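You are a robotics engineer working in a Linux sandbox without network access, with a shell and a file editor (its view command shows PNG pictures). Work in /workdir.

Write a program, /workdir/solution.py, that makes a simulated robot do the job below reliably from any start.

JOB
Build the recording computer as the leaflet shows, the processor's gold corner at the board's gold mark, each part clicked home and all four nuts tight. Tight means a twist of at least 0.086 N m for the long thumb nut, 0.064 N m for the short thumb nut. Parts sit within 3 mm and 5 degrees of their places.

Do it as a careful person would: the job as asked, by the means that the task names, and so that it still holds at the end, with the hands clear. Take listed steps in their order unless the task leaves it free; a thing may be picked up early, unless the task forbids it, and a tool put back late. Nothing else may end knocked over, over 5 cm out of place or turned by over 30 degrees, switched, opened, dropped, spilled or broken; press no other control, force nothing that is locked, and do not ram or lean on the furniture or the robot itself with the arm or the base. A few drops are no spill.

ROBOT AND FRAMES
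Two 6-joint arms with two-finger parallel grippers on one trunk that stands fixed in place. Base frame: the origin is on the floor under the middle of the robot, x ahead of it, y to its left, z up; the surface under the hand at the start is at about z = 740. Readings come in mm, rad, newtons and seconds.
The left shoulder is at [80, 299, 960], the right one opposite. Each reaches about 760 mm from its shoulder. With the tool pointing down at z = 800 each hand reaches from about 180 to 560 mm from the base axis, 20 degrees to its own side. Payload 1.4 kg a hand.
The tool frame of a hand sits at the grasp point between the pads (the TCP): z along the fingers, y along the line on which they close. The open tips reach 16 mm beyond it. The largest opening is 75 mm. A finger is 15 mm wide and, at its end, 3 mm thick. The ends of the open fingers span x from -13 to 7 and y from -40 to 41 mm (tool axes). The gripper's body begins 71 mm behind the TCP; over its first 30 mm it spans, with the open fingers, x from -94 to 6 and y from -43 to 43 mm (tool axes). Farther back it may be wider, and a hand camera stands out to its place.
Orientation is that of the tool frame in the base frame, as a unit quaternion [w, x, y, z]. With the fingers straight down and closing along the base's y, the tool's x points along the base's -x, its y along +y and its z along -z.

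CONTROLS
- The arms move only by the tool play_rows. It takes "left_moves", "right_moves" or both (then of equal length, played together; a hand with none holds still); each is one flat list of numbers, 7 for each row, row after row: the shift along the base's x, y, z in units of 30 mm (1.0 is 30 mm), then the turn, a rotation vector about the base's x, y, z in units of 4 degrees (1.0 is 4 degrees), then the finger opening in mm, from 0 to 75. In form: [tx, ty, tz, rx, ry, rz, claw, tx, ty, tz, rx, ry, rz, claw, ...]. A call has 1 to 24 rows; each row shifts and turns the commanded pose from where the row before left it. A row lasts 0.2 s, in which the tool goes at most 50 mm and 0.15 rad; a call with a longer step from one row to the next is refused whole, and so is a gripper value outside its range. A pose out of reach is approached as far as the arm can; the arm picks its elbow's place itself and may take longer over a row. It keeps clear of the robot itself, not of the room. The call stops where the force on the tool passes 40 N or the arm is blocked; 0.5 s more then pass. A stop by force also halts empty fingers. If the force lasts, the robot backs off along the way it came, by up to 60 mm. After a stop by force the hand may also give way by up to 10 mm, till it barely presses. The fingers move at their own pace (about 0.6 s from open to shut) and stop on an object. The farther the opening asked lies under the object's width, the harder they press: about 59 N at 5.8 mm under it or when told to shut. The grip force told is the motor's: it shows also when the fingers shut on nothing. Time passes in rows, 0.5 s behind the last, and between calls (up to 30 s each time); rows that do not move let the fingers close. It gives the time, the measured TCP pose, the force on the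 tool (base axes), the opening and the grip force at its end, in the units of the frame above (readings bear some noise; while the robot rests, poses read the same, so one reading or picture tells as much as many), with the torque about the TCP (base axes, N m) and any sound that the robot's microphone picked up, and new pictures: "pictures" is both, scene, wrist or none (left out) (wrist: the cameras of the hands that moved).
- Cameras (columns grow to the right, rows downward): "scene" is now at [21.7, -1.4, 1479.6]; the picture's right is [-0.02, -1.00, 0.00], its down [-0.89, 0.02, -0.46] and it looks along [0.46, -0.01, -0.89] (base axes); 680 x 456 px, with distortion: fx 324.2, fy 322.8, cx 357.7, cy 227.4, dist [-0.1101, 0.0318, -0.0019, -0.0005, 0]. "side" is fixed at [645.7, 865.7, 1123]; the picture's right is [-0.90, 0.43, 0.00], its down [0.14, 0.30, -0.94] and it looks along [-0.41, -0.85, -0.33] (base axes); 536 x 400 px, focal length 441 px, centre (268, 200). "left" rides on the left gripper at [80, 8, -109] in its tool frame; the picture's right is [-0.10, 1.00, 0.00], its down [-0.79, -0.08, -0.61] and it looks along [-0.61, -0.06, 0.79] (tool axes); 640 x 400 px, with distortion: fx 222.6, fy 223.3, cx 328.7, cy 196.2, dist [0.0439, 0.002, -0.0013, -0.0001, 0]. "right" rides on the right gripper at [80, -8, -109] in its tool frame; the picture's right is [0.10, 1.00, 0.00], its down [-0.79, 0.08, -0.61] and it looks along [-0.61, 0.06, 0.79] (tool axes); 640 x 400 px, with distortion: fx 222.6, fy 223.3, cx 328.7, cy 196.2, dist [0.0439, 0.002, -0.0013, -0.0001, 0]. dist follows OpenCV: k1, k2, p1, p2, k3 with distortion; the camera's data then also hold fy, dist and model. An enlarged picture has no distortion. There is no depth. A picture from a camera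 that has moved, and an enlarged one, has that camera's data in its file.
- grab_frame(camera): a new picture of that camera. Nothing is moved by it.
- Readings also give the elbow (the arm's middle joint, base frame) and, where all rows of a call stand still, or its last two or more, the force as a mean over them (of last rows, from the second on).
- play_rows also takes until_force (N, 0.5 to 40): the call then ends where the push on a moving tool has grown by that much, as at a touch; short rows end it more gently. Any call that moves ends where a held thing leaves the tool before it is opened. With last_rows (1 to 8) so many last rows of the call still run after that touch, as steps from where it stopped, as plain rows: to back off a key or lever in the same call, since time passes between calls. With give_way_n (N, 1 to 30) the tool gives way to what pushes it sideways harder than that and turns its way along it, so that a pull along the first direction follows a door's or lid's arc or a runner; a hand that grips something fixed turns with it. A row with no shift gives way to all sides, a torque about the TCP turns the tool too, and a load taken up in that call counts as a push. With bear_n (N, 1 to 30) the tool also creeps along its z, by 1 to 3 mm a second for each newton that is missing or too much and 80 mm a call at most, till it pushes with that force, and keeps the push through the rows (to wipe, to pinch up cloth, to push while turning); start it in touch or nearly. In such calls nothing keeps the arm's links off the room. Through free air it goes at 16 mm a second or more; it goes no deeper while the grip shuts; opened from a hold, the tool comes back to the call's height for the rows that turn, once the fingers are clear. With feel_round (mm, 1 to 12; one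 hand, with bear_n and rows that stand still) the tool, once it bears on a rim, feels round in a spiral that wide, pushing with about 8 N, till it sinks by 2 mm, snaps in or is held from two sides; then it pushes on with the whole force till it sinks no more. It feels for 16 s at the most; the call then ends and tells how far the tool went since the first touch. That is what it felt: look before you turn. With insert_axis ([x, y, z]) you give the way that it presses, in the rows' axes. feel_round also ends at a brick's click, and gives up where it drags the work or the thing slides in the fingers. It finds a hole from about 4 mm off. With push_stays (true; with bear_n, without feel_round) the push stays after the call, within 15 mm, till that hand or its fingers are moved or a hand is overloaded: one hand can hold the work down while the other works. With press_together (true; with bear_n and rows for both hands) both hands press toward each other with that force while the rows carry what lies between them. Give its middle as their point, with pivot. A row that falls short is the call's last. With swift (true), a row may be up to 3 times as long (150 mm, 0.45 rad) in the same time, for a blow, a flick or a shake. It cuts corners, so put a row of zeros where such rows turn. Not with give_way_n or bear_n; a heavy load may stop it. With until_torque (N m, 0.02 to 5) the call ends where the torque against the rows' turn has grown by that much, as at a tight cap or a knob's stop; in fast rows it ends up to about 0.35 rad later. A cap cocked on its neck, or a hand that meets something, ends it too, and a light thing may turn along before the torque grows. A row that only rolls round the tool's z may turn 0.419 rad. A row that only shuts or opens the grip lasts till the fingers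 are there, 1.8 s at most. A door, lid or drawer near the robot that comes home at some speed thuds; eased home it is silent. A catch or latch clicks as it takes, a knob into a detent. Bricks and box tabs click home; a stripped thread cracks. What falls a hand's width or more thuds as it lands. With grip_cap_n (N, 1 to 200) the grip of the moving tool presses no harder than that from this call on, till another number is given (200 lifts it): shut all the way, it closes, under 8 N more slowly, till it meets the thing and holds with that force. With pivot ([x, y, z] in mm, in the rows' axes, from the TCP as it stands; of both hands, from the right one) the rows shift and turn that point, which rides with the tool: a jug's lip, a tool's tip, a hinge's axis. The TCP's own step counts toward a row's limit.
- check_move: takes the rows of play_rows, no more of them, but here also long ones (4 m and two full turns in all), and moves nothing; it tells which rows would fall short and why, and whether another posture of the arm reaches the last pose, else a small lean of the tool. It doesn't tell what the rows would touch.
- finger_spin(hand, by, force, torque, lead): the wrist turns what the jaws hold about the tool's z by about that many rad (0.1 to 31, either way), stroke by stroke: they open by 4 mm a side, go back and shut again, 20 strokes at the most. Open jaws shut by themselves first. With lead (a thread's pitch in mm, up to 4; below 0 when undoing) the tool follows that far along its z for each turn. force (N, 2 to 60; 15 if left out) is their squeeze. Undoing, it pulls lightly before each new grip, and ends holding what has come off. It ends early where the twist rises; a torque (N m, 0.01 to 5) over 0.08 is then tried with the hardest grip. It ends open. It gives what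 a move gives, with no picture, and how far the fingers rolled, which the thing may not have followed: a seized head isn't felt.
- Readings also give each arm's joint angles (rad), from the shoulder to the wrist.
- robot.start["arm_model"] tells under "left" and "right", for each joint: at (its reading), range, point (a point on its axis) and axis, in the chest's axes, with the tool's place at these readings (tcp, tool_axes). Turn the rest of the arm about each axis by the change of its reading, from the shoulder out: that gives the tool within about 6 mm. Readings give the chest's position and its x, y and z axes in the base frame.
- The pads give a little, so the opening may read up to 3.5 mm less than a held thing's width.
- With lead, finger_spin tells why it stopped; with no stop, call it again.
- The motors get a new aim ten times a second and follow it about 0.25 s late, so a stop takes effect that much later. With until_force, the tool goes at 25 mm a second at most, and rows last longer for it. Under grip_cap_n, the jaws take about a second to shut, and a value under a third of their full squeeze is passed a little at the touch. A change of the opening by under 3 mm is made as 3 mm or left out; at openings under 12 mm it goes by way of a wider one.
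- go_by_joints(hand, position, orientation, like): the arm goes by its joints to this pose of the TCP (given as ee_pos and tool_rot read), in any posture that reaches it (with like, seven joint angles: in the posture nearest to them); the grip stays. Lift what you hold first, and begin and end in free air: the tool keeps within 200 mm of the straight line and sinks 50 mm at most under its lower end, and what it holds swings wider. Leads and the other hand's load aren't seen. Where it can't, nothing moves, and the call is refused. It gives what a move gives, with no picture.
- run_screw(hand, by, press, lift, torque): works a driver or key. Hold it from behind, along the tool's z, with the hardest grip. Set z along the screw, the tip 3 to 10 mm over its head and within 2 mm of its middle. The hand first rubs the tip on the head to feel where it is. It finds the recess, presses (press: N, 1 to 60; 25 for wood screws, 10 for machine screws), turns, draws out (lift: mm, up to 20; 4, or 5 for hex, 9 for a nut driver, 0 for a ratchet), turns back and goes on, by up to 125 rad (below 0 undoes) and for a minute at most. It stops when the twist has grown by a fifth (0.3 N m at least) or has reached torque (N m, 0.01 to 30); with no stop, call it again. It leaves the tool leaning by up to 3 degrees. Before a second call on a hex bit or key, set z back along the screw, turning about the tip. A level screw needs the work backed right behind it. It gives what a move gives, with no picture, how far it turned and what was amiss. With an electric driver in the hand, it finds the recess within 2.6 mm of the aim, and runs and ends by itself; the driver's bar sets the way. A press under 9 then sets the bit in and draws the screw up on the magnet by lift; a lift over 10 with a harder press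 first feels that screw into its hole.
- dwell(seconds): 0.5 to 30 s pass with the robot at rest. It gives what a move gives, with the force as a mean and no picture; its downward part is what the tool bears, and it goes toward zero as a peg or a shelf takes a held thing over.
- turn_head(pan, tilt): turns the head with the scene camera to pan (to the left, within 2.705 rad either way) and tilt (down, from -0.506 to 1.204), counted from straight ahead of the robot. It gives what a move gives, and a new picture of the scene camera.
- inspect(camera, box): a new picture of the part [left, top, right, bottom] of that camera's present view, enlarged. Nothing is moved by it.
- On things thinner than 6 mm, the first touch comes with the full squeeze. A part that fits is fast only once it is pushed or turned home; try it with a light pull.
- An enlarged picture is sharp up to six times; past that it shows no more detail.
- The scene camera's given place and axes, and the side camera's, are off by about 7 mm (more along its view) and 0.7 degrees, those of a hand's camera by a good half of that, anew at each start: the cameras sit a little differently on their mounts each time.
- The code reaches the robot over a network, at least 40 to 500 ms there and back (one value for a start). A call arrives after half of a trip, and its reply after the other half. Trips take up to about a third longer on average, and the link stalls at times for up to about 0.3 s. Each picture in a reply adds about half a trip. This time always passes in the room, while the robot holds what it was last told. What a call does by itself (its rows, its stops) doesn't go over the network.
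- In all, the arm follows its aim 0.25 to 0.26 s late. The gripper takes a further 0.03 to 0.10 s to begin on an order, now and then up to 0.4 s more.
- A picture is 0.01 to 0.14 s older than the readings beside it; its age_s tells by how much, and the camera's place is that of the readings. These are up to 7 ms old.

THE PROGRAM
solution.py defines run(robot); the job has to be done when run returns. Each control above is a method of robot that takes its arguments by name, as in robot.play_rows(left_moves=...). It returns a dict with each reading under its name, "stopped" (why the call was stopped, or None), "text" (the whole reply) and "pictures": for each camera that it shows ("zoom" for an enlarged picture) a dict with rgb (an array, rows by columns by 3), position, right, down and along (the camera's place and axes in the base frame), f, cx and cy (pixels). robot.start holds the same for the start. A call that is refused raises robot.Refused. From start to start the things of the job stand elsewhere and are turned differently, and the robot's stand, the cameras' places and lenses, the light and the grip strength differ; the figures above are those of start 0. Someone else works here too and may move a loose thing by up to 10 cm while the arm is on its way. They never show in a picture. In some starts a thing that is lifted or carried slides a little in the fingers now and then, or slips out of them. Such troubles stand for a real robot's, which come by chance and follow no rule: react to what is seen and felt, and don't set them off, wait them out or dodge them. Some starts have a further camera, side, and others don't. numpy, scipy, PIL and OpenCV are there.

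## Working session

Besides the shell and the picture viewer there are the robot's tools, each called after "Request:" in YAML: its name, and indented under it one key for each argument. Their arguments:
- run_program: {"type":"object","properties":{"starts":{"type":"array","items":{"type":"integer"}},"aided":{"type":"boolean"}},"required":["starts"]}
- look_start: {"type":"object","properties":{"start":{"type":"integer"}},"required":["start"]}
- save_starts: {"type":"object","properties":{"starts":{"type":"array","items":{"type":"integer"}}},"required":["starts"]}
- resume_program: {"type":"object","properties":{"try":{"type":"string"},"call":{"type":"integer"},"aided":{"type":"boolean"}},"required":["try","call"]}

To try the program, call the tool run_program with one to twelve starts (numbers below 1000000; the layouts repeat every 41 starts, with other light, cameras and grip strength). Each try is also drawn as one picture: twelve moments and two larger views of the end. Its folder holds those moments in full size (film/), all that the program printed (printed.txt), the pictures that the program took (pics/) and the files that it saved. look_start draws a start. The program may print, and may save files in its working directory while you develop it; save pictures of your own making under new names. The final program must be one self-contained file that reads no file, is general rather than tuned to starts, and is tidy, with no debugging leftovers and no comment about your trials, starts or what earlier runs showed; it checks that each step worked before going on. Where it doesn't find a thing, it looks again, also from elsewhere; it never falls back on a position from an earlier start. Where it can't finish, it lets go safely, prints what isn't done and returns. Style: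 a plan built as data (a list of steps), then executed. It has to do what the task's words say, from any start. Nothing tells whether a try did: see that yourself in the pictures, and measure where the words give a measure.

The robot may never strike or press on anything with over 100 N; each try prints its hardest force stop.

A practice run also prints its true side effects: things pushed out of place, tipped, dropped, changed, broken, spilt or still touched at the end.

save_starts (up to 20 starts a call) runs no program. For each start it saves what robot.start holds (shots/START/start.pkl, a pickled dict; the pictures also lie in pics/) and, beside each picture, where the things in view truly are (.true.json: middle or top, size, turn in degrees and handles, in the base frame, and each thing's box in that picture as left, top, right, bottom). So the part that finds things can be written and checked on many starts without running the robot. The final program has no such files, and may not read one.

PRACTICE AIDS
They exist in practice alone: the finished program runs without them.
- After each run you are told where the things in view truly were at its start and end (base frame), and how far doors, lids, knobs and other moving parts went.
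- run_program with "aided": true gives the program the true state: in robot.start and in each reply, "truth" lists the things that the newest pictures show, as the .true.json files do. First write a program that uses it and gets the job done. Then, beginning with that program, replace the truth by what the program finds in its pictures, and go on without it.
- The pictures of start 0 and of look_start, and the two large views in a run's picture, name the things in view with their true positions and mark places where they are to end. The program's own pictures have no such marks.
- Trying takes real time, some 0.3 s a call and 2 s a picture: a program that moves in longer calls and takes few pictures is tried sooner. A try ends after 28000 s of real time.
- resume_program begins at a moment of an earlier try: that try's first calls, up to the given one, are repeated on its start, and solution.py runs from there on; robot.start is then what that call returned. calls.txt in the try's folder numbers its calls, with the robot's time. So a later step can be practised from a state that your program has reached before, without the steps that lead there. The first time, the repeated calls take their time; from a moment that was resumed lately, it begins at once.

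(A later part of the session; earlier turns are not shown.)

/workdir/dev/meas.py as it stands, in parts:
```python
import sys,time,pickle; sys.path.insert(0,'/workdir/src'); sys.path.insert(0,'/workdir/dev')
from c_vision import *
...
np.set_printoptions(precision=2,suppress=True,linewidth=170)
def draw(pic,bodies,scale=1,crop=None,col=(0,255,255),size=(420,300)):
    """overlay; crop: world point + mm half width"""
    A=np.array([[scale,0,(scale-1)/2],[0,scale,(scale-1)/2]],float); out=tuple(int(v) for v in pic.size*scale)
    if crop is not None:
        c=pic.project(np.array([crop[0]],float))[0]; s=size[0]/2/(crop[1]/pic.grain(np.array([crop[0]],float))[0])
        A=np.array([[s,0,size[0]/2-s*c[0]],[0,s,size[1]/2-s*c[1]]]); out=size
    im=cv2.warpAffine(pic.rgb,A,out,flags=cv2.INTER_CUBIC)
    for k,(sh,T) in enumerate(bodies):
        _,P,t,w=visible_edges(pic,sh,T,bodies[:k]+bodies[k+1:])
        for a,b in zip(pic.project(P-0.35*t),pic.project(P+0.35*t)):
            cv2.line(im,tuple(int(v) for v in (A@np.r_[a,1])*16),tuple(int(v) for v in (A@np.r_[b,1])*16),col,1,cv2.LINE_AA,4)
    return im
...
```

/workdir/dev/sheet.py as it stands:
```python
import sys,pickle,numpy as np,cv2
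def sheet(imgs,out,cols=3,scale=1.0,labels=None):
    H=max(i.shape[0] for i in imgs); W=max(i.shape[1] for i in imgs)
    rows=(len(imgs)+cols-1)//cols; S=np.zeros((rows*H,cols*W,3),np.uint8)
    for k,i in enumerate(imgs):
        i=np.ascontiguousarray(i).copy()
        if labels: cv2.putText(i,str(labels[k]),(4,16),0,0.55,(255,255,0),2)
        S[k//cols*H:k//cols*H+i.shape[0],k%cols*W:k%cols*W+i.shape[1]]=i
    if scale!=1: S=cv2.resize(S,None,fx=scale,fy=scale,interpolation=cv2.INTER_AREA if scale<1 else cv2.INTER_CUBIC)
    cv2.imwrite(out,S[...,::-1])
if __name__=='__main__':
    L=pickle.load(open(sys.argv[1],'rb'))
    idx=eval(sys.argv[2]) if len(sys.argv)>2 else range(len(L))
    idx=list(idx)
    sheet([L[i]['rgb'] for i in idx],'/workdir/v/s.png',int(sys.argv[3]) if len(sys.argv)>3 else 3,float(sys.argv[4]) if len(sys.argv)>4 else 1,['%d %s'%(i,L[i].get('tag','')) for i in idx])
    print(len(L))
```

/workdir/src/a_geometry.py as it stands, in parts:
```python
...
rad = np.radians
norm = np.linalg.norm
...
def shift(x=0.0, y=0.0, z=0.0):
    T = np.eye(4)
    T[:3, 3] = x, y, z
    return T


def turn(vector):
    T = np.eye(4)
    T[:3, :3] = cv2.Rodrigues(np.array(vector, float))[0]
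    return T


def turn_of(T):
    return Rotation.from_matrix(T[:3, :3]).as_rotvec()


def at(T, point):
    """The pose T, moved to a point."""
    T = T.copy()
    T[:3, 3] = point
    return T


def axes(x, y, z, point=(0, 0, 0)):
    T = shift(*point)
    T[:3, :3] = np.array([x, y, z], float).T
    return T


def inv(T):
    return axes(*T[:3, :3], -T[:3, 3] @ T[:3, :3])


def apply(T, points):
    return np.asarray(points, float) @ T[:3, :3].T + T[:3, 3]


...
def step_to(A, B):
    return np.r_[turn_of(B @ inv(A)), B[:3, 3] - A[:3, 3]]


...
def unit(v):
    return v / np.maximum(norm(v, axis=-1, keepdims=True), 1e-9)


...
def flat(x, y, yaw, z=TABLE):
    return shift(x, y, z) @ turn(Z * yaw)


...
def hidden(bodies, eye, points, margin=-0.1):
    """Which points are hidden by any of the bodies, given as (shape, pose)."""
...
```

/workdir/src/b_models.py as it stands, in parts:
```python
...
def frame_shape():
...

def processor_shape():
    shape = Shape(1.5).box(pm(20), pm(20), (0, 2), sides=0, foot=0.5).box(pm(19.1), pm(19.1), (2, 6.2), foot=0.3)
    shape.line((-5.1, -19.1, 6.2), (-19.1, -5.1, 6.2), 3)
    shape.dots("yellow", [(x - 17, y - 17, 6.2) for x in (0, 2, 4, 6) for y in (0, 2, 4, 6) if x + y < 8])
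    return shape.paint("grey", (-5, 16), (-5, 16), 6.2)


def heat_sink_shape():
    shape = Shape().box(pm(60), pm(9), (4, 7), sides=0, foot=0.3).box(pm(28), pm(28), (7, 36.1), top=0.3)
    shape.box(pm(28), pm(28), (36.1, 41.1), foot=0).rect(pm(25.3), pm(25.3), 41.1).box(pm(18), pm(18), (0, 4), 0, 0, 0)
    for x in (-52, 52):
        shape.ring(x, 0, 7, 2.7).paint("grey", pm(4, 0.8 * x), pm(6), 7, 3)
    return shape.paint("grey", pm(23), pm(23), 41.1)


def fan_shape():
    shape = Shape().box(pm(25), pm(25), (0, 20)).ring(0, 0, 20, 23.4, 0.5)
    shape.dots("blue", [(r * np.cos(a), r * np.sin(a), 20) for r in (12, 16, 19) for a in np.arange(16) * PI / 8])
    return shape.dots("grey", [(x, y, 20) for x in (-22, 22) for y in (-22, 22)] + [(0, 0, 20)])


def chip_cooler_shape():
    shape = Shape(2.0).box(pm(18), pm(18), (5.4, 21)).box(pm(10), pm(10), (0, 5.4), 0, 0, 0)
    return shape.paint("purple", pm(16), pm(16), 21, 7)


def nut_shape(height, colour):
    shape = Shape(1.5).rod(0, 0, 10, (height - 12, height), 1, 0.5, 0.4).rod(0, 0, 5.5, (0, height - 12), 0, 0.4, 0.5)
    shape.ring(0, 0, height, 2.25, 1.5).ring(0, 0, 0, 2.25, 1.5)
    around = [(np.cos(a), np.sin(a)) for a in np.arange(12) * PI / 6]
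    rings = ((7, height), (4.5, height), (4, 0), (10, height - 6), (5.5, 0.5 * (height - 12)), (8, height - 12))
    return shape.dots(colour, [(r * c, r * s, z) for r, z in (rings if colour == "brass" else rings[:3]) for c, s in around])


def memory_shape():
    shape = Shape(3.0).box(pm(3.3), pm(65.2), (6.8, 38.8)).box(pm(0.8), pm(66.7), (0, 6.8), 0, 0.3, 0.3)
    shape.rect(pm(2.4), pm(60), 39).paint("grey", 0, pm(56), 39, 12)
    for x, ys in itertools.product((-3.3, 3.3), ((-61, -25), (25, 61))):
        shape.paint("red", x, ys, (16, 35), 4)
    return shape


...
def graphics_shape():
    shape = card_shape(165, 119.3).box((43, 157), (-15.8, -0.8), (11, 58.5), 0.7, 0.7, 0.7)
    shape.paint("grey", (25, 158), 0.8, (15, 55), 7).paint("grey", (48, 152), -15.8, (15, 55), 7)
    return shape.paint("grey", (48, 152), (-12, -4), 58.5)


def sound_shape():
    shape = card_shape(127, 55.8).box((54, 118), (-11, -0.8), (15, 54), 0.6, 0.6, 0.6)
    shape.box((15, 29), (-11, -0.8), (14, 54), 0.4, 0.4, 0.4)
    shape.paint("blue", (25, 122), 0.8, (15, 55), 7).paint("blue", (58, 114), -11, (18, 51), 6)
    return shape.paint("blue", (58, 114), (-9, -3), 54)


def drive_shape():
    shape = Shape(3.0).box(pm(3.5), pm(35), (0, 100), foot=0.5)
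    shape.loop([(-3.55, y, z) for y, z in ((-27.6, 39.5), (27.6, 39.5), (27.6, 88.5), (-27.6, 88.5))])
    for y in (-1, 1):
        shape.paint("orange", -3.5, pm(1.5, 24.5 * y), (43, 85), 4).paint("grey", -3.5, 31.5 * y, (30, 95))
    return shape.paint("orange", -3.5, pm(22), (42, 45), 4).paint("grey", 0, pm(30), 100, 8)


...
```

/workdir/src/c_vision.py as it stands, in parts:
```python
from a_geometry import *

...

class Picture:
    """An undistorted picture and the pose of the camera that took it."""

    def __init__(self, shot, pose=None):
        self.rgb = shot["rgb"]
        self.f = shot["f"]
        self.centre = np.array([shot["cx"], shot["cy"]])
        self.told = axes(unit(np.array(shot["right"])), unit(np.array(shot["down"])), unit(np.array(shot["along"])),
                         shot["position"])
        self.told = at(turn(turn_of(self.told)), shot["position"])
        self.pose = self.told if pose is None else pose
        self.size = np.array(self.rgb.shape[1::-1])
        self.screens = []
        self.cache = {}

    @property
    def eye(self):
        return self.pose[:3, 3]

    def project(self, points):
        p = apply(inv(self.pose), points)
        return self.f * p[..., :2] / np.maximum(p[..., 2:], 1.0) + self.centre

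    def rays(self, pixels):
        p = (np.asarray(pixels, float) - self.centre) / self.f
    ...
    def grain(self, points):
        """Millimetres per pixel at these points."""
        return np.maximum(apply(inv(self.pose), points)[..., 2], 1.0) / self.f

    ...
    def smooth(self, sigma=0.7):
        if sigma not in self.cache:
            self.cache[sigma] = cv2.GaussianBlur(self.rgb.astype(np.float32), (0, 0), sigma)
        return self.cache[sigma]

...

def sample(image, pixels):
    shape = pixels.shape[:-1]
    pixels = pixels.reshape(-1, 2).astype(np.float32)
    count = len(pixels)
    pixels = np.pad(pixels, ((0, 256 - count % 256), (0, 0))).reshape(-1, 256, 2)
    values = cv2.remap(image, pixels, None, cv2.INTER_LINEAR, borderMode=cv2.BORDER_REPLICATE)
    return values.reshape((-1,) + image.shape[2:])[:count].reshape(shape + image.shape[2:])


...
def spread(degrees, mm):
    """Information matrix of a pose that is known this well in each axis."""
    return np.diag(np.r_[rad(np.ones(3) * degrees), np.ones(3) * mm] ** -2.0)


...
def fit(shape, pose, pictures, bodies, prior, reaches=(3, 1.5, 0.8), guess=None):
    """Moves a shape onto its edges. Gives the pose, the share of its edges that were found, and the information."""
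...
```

```bash
cd /workdir; python3 - <<'E'
import re
s=open('src/c_vision.py').read()
s=s.replace("from a_geometry import *","from b_models import *")
old=s[s.index("class Picture:"):s.index("    @property\n    def eye")]
new='''def camera_pose(shot):
    told = axes(*unit(np.array([shot["right"], shot["down"], shot["along"]], float)))
    return at(turn(turn_of(told)), shot["position"])


class Picture:
    """An undistorted picture, the pose of the camera that took it, and the bodies that stood in its way."""

    def __init__(self, rgb, f, centre, pose, screens=()):
        self.rgb = rgb
        self.f = f
        self.centre = np.array(centre, float)
        self.pose = pose
        self.screens = list(screens)
        self.size = np.array(rgb.shape[1::-1])
        self.cache = {}

    def cut(self, points, grain=0.0):
        """The part that shows these points, made no finer than a grain in mm; None if they are out of sight."""
        pixels = self.project(points)
        low, high = (np.clip(p, 0, self.size).astype(int) for p in (pixels.min(0), pixels.max(0)))
        if (high - low).min() < 12:
            return None
        rgb = self.rgb[low[1]:high[1], low[0]:high[0]]
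        scale = min(1.0, self.grain(points).mean() / max(grain, 1e-6))
        if scale < 1:
            rgb = cv2.resize(rgb, None, fx=scale, fy=scale, interpolation=cv2.INTER_AREA)
        return Picture(rgb, self.f * scale, (self.centre - low + 0.5) * scale - 0.5, self.pose, self.screens)

'''
s=s.replace(old,new)
s=s.replace('''def sample(image''','''def mosaic(tiles):
    """One picture from overlapping enlargements by the same camera."""
    f = np.median([tile.f for tile in tiles])
    spans = np.array([(np.array([[0, 0], tile.size]) - tile.centre) * f / tile.f for tile in tiles])
    low = spans.min((0, 1))
    whole = np.zeros(tuple((spans.max((0, 1)) - low)[::-1].astype(int) + 2) + (3,), np.uint8)
    filled = np.zeros(whole.shape[:2], np.uint8)
    for tile, span in zip(tiles, spans):
        (left, top), (right, bottom) = (span - low).astype(int) + [[2], [-2]]
        scale = f / tile.f
        A = np.c_[scale * np.eye(2), -scale * tile.centre - low - (left, top)]
        laid = cv2.warpAffine(tile.rgb, A, (right - left, bottom - top), flags=cv2.INTER_CUBIC)
        depth = cv2.distanceTransform(np.pad(np.ones(laid.shape[:2], np.uint8), 1), cv2.DIST_L1, 3)[1:-1, 1:-1]
        area = slice(top, bottom), slice(left, right)
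        whole[area] = cv2.blendLinear(laid, whole[area], depth, filled[area].astype(np.float32))
        filled[area] = np.maximum(filled[area], np.minimum(depth, 255))
    return Picture(whole, f, -low, tiles[0].pose)


def sample(image''')
open('src/c_vision.py','w').write(s)
E
cp dev/meas.py dev/meas_old.py
cat > dev/lib.py <<'E'
import sys,time,pickle,json,glob; sys.path.insert(0,'/workdir/src'); sys.path.insert(0,'/workdir/dev')
from c_vision import *
from sheet import sheet
np.set_printoptions(precision=2,suppress=True,linewidth=170)
src=open('/workdir/dev/meas.py').read(); exec(src[src.index('def draw'):])
def pic(q,pose=None): return Picture(q['rgb'],q['f'],(q['cx'],q['cy']),camera_pose(q) if pose is None else pose)
STARTS=[0,1,2,3,4,5,6,7,8,9,10,11,12,14]
def log(s): return pickle.load(open('/workdir/runs/%s_start%d/log.pkl'%('008' if s in(2,3) else '009',s),'rb'))
def truth(s):
    d={}
    for f in glob.glob(f'/workdir/shots/{s}/pics/*.true.json'):
        for t in json.load(open(f))['things']: d[(t['name'],tuple(t['centre']))]=t
    return list(d.values())
def save(im,name='s'): cv2.imwrite('/workdir/v/%s.png'%name,im[...,::-1])
E
cat > dev/t1.py <<'E'
from lib import *
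F=frame_shape(); out={}
for s in STARTS:
    t=time.time(); M=mosaic([pic(q) for q in log(s) if q['tag']=='tile']); t1=time.time()
    tr=[x for x in truth(s) if 'frame' in x['name']][0]; B=flat(*tr['centre'][:2],rad(tr['yaw']))@shift(-18)
    best=None
    for dx,dy in itertools.product((-10,0,10),repeat=2):
        c=M.cut(apply(B,F.wire*[1.2,1.2,1]),1.3); T,sh,_=fit(F,shift(dx,dy)@B,[c],[],spread(1,10),(6,3))
        if best is None or sh>best[0]: best=sh,T
    c=M.cut(apply(B,F.wire*[1.2,1.2,1])); T,sh,I=fit(F,best[1],[c],[],spread(1,15),(3,1.5,1,0.7),B)
    cam=B@inv(T)@M.pose; e=step_to(M.pose,cam); print(s,round(sh,2),np.degrees(e[:3]),e[3:],np.sqrt(np.diag(np.linalg.inv(I)))*[57,57,57,1,1,1],round(t1-t,1),round(time.time()-t1,1)); out[s]=cam
pickle.dump(out,open('cams.pkl','wb'))
save(draw(c,[(F,T)]))
E
cd dev; python3 t1.py
```

```text
0 0.79 [0.16 0.18 0.47] [ 0.06 -7.12 -2.33] [0.06 0.06 0.03 0.11 0.03 0.18] 0.3 1.0
1 0.79 [-0.07 -0.38  0.14] [-1.83 -8.62 19.49] [0.06 0.05 0.03 0.13 0.03 0.19] 0.3 1.0
2 0.74 [-0.64 -0.28 -0.03] [-8.74  5.72 -3.62] [0.06 0.06 0.03 0.09 0.04 0.19] 0.3 1.1
3 0.48 [-0.57  4.06  0.15] [63.74  5.24 20.97] [0.1  0.07 0.03 0.14 0.06 0.31] 0.5 1.3
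4 0.8 [-0.05 -0.67  0.38] [1.43 6.09 0.51] [0.06 0.04 0.02 0.11 0.04 0.2 ] 0.4 1.0
5 0.8 [-0.42  0.92  0.36] [ 6.58 -3.58 -1.85] [0.05 0.04 0.02 0.12 0.06 0.22] 0.4 0.9
6 0.78 [-0.3  -0.39  0.21] [ 0.36 -2.07  7.95] [0.06 0.05 0.02 0.15 0.08 0.27] 0.3 1.0
7 0.76 [-0.59  0.    0.6 ] [ 0.87 -2.11  3.23] [0.06 0.05 0.02 0.16 0.05 0.26] 0.3 1.0
8 0.78 [0.06 0.17 0.01] [1.01 5.19 7.97] [0.06 0.05 0.03 0.13 0.03 0.2 ] 0.3 1.0
9 0.78 [-0.44  0.43 -0.89] [-5.25 -0.1  22.78] [0.06 0.04 0.02 0.13 0.04 0.23] 0.3 1.0
10 0.8 [ 0.46 -0.1   0.01] [ -1.55   5.75 -17.  ] [0.06 0.05 0.03 0.11 0.03 0.18] 0.2 1.0
11 0.8 [ 0.38  0.67 -0.18] [-3.58  0.16 -2.66] [0.06 0.06 0.02 0.1  0.03 0.19] 0.2 1.0
12 0.53 [-1.17 -3.31 -0.15] [-42.61   4.46 -33.58] [0.08 0.1  0.04 0.14 0.05 0.29] 0.2 1.0
14 0.77 [0.02 0.68 0.74] [ 14.39  -4.65 -14.53] [0.05 0.04 0.02 0.13 0.05 0.16] 0.3 0.9
```

View /workdir/v/s.png

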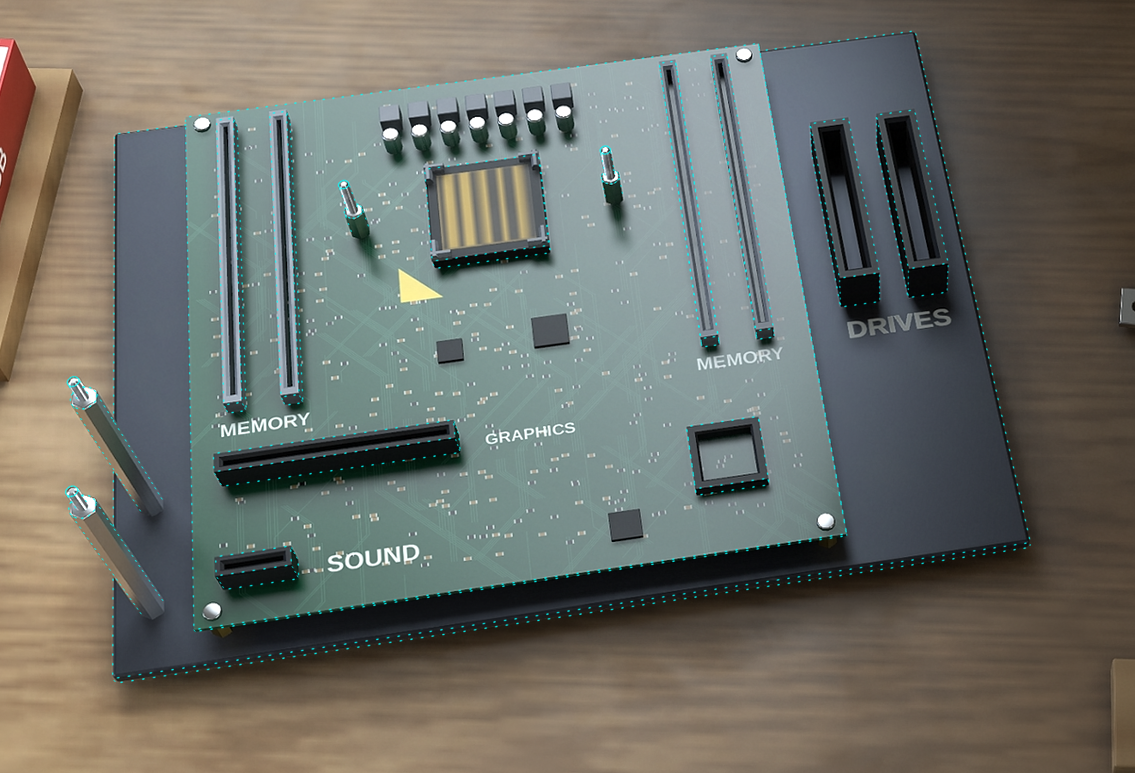

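```bash
cd /workdir/dev; cat > t1.py <<'E'
from lib import *
cams=pickle.load(open('cams.pkl','rb'))
SH={'open computer frame':(frame_shape(),(-18,0,-51)),'processor':(processor_shape(),(0,0,-3.1)),'heat sink':(heat_sink_shape(),(0,0,-20.5)),'cooling fan':(fan_shape(),(0,0,-10)),'chip cooler':(chip_cooler_shape(),(0,0,-10.5)),'long thumb nut':(nut_shape(46,'grey'),(0,0,-23)),'short thumb nut':(nut_shape(17,'brass'),(0,0,-8.5)),'memory stick':(memory_shape(),(0,0,-19.5)),'drive':(drive_shape(),(0,0,-50)),'graphics card':(graphics_shape(),(-78.6,4,-31.5)),'sound card':(sound_shape(),(-59.6,3,-31.5))}
im=np.full((700,1400,3),255,np.uint8); COL=dict(green=(0,160,0),grey=(90,90,90),yellow=(230,200,0),blue=(0,80,255),purple=(160,0,200),brass=(0,200,200),red=(255,0,0),orange=(255,130,0),wood=(150,100,50)); D={}
for s in STARTS:
    if s in(3,12): continue
    M=mosaic([pic(q,cams[s]) for q in log(s) if q['tag']=='tile']); B=cv2.blur(M.rgb,(3,3))
    g=np.array([[x,y,740] for x in np.arange(300,650,12.) for y in np.arange(-550,600,12.)]); l=np.log(sample(B,M.project(g))+4.); ab=l[:,[0,2]]-l[:,1:2]; w=np.median(ab,0); print(s,w,np.percentile(np.exp(l[:,1]),[10,50,90]))
    m=norm(ab-w,axis=1)<0.22; D.setdefault('wood',[]).append((ab-w)[m][::6])
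    for t in truth(s):
        if t['tilt']>5: continue
        sh,o=SH[t['name']]; T=flat(*t['centre'][:2],rad(t['yaw']),t['centre'][2])@shift(*o)
        for c,P in sh.spots.items():
            P=apply(T,P); P=P[~hidden([(sh,T)],M.eye,P)&(P[:,0]>215)]
            if len(P): l=np.log(sample(B,M.project(P))+4.); D.setdefault(c,[]).append(l[:,[0,2]]-l[:,1:2]-w)
for c in list(D)[1:]+['wood']:
    v=np.vstack(D[c]); print(c,np.percentile(v,[10,50,90],axis=0).T)
    for a,b in v[::max(1,len(v)//900)]: cv2.circle(im,(int(500+a*330),int(400-b*230)),1,COL[c],-1)
for a in np.arange(-1.5,2.6,.5): cv2.putText(im,str(a),(int(500+a*330),690),0,.4,(0,0,0))
for b in np.arange(-1,1.8,.5): cv2.putText(im,str(b),(0,int(400-b*230)),0,.4,(0,0,0))
save(im)
E
python3 t1.py
```

```text
0 [ 0.25 -0.29] [ 54.   86.5 168. ]
1 [ 0.18 -0.23] [ 49.  88. 151.]
2 [ 0.19 -0.23] [ 48.   70.  148.1]
4 [ 0.1  -0.07] [ 61. 103. 179.]
5 [ 0.22 -0.24] [ 52.  81. 135.]
6 [ 0.21 -0.23] [ 40.   62.  129.1]
7 [ 0.19 -0.21] [ 43.  80. 158.]
8 [ 0.16 -0.17] [ 40.  77. 151.]
9 [ 0.2  -0.23] [ 40.  68. 142.]
10 [ 0.23 -0.28] [ 44.   80.  131.1]
11 [ 0.19 -0.17] [ 47. 123. 161.]
14 [ 0.16 -0.24] [ 47.  72. 165.]
green [[-0.64 -0.37 -0.29]
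 [-0.06  0.14  0.21]]
grey [[-0.24 -0.16 -0.06]
 [ 0.1   0.23  0.34]]
yellow [[-0.08  0.02  0.04]
 [-1.16 -0.99 -0.16]]
blue [[-0.71 -0.57 -0.34]
 [ 0.48  0.6   0.85]]
red [[ 0.34  0.63  0.89]
 [-0.13 -0.06  0.1 ]]
purple [[0.1  0.23 0.4 ]
 [0.72 0.92 1.2 ]]
brass [[ 0.06  0.11  0.22]
 [-0.93 -0.78 -0.38]]
orange [[ 0.03  0.41  0.47]
 [-0.69 -0.56  0.11]]
wood [[-0.03  0.01  0.06]
 [-0.09 -0.02  0.06]]
```

View /workdir/v/s.png

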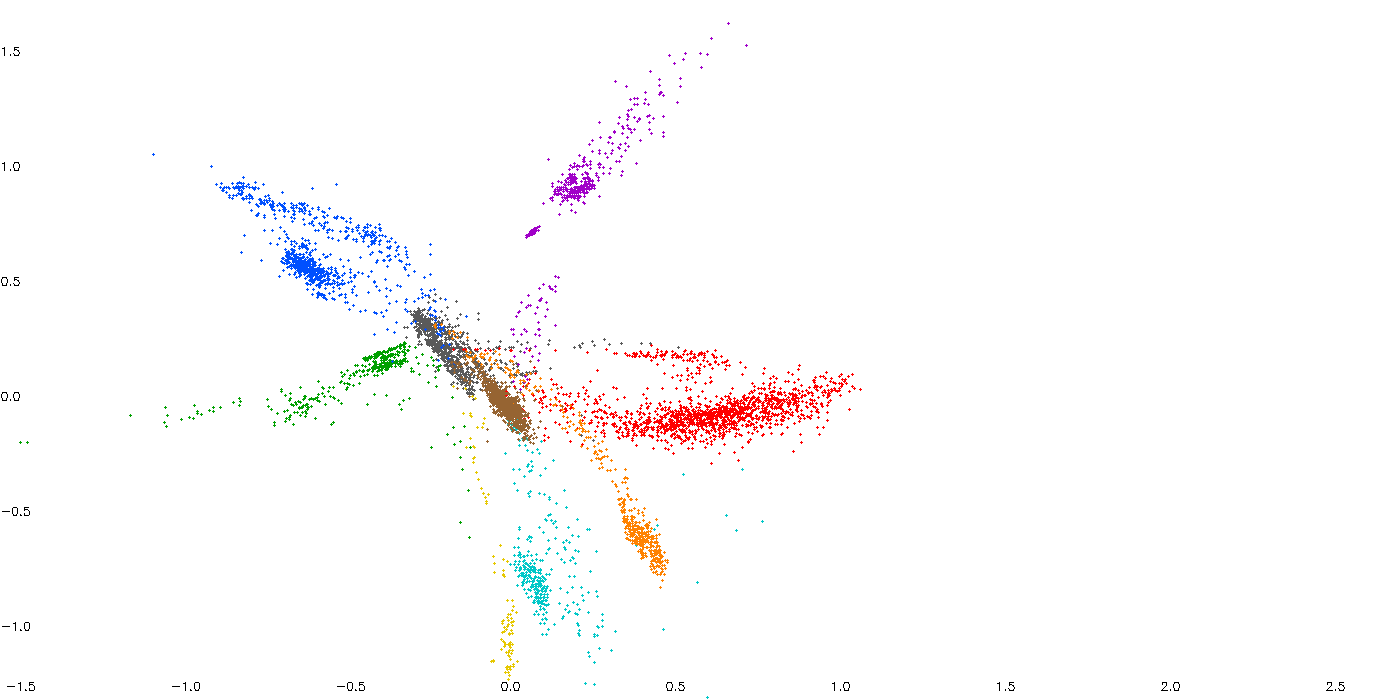

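```bash
cd /workdir; python3 - <<'E'
s=open('src/b_models.py').read()
s=s.replace('"yellow"','"gold"').replace('"brass"','"gold"')
open('src/b_models.py','w').write(s)
s=open('src/c_vision.py').read()
s+='''

# ---------------------------------------------------------------- searching for shapes

HUES = {"red": (-8, 26, 0.35), "orange": (-53, 15, 0.5), "gold": (-82, 16, 0.5), "green": (186, 28, 0.17),
        "blue": (130, 26, 0.38), "purple": (67, 25, 0.35)}


def chroma(rgb):
    light = np.log(rgb.astype(np.float32) + 4)
    return light[..., ::2] - light[..., 1:2]


def likeness(rgb, wood, colour):
    """From 0 to 1: how much each pixel has a colour, given the chroma of the wood as this camera sees it."""
    a, b = np.moveaxis(chroma(rgb) - np.float32(wood), -1, 0)
    if colour == "grey":
        return np.clip((0.77 * b - 0.64 * a - 0.07) / 0.1, 0, 1) * np.clip((0.3 - np.hypot(a + 0.2, b - 0.25)) / 0.08, 0, 1)
    hue, width, least = HUES[colour]
    off = abs((np.degrees(np.arctan2(b - 0.14, a + 0.12)) - hue + 180) % 360 - 180)
    return np.clip((width - off) / 5 + 0.5, 0, 1) * np.clip((np.hypot(a + 0.12, b - 0.14) - least) / 0.1, 0, 1)


def edge_field(picture, blur):
    """At each pixel, how clearly an edge runs nearby, as a vector at twice the edge's angle."""
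    image = picture.smooth(0.8)
    level = image.mean(2, keepdims=True) + 20
    changes = [cv2.Sobel(image, -1, dx, 1 - dx) / level / 4 for dx in (1, 0)]
    gx, gy = (np.dstack([g.mean(2), 2 * (g - g.mean(2, keepdims=True))]) for g in changes)
    xx, yy, xy = (gx * gx).sum(2), (gy * gy).sum(2), (gx * gy).sum(2)
    field = np.dstack([yy - xx, -2 * xy]) / (xx + yy + 0.13 ** 2)[..., None]
    field = cv2.GaussianBlur(field, (0, 0), blur) * max(1.0, 1.1 * blur)
    return field / np.maximum(norm(field, axis=2, keepdims=True), 1)
'''
open('src/c_vision.py','w').write(s)
E
cd dev; cat > t1.py <<'E'
from lib import *
cams=pickle.load(open('cams.pkl','rb')); ims=[]
for s in (6,9):
    M=mosaic([pic(q,cams[s]) for q in log(s) if q['tag']=='tile']); c=M.cut(np.array([[160,-520,740],[160,560,740],[700,600,740],[700,-550,740]]),1.0)
    wood=np.median(chroma(c.rgb[::8,::8]).reshape(-1,2),0); print(wood,c.size)
    E=norm(edge_field(c,1.0),axis=2); sm=c.smooth(1.)
    im=np.zeros(c.rgb.shape)
    for k,v in dict(green=(0,160,0),grey=(110,110,110),gold=(230,200,0),blue=(0,80,255),purple=(160,0,200),red=(255,0,0),orange=(255,130,0)).items(): im+=likeness(sm,wood,k)[...,None]*v
    ims+=[np.clip(im,0,255).astype(np.uint8),(np.dstack([E]*3)*255).astype(np.uint8)]
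sheet(ims,'/workdir/v/s.png',2,0.65)
E
python3 t1.py
```

```text
[ 0.2  -0.22] [1270  522]
[ 0.2  -0.23] [1263  502]
```

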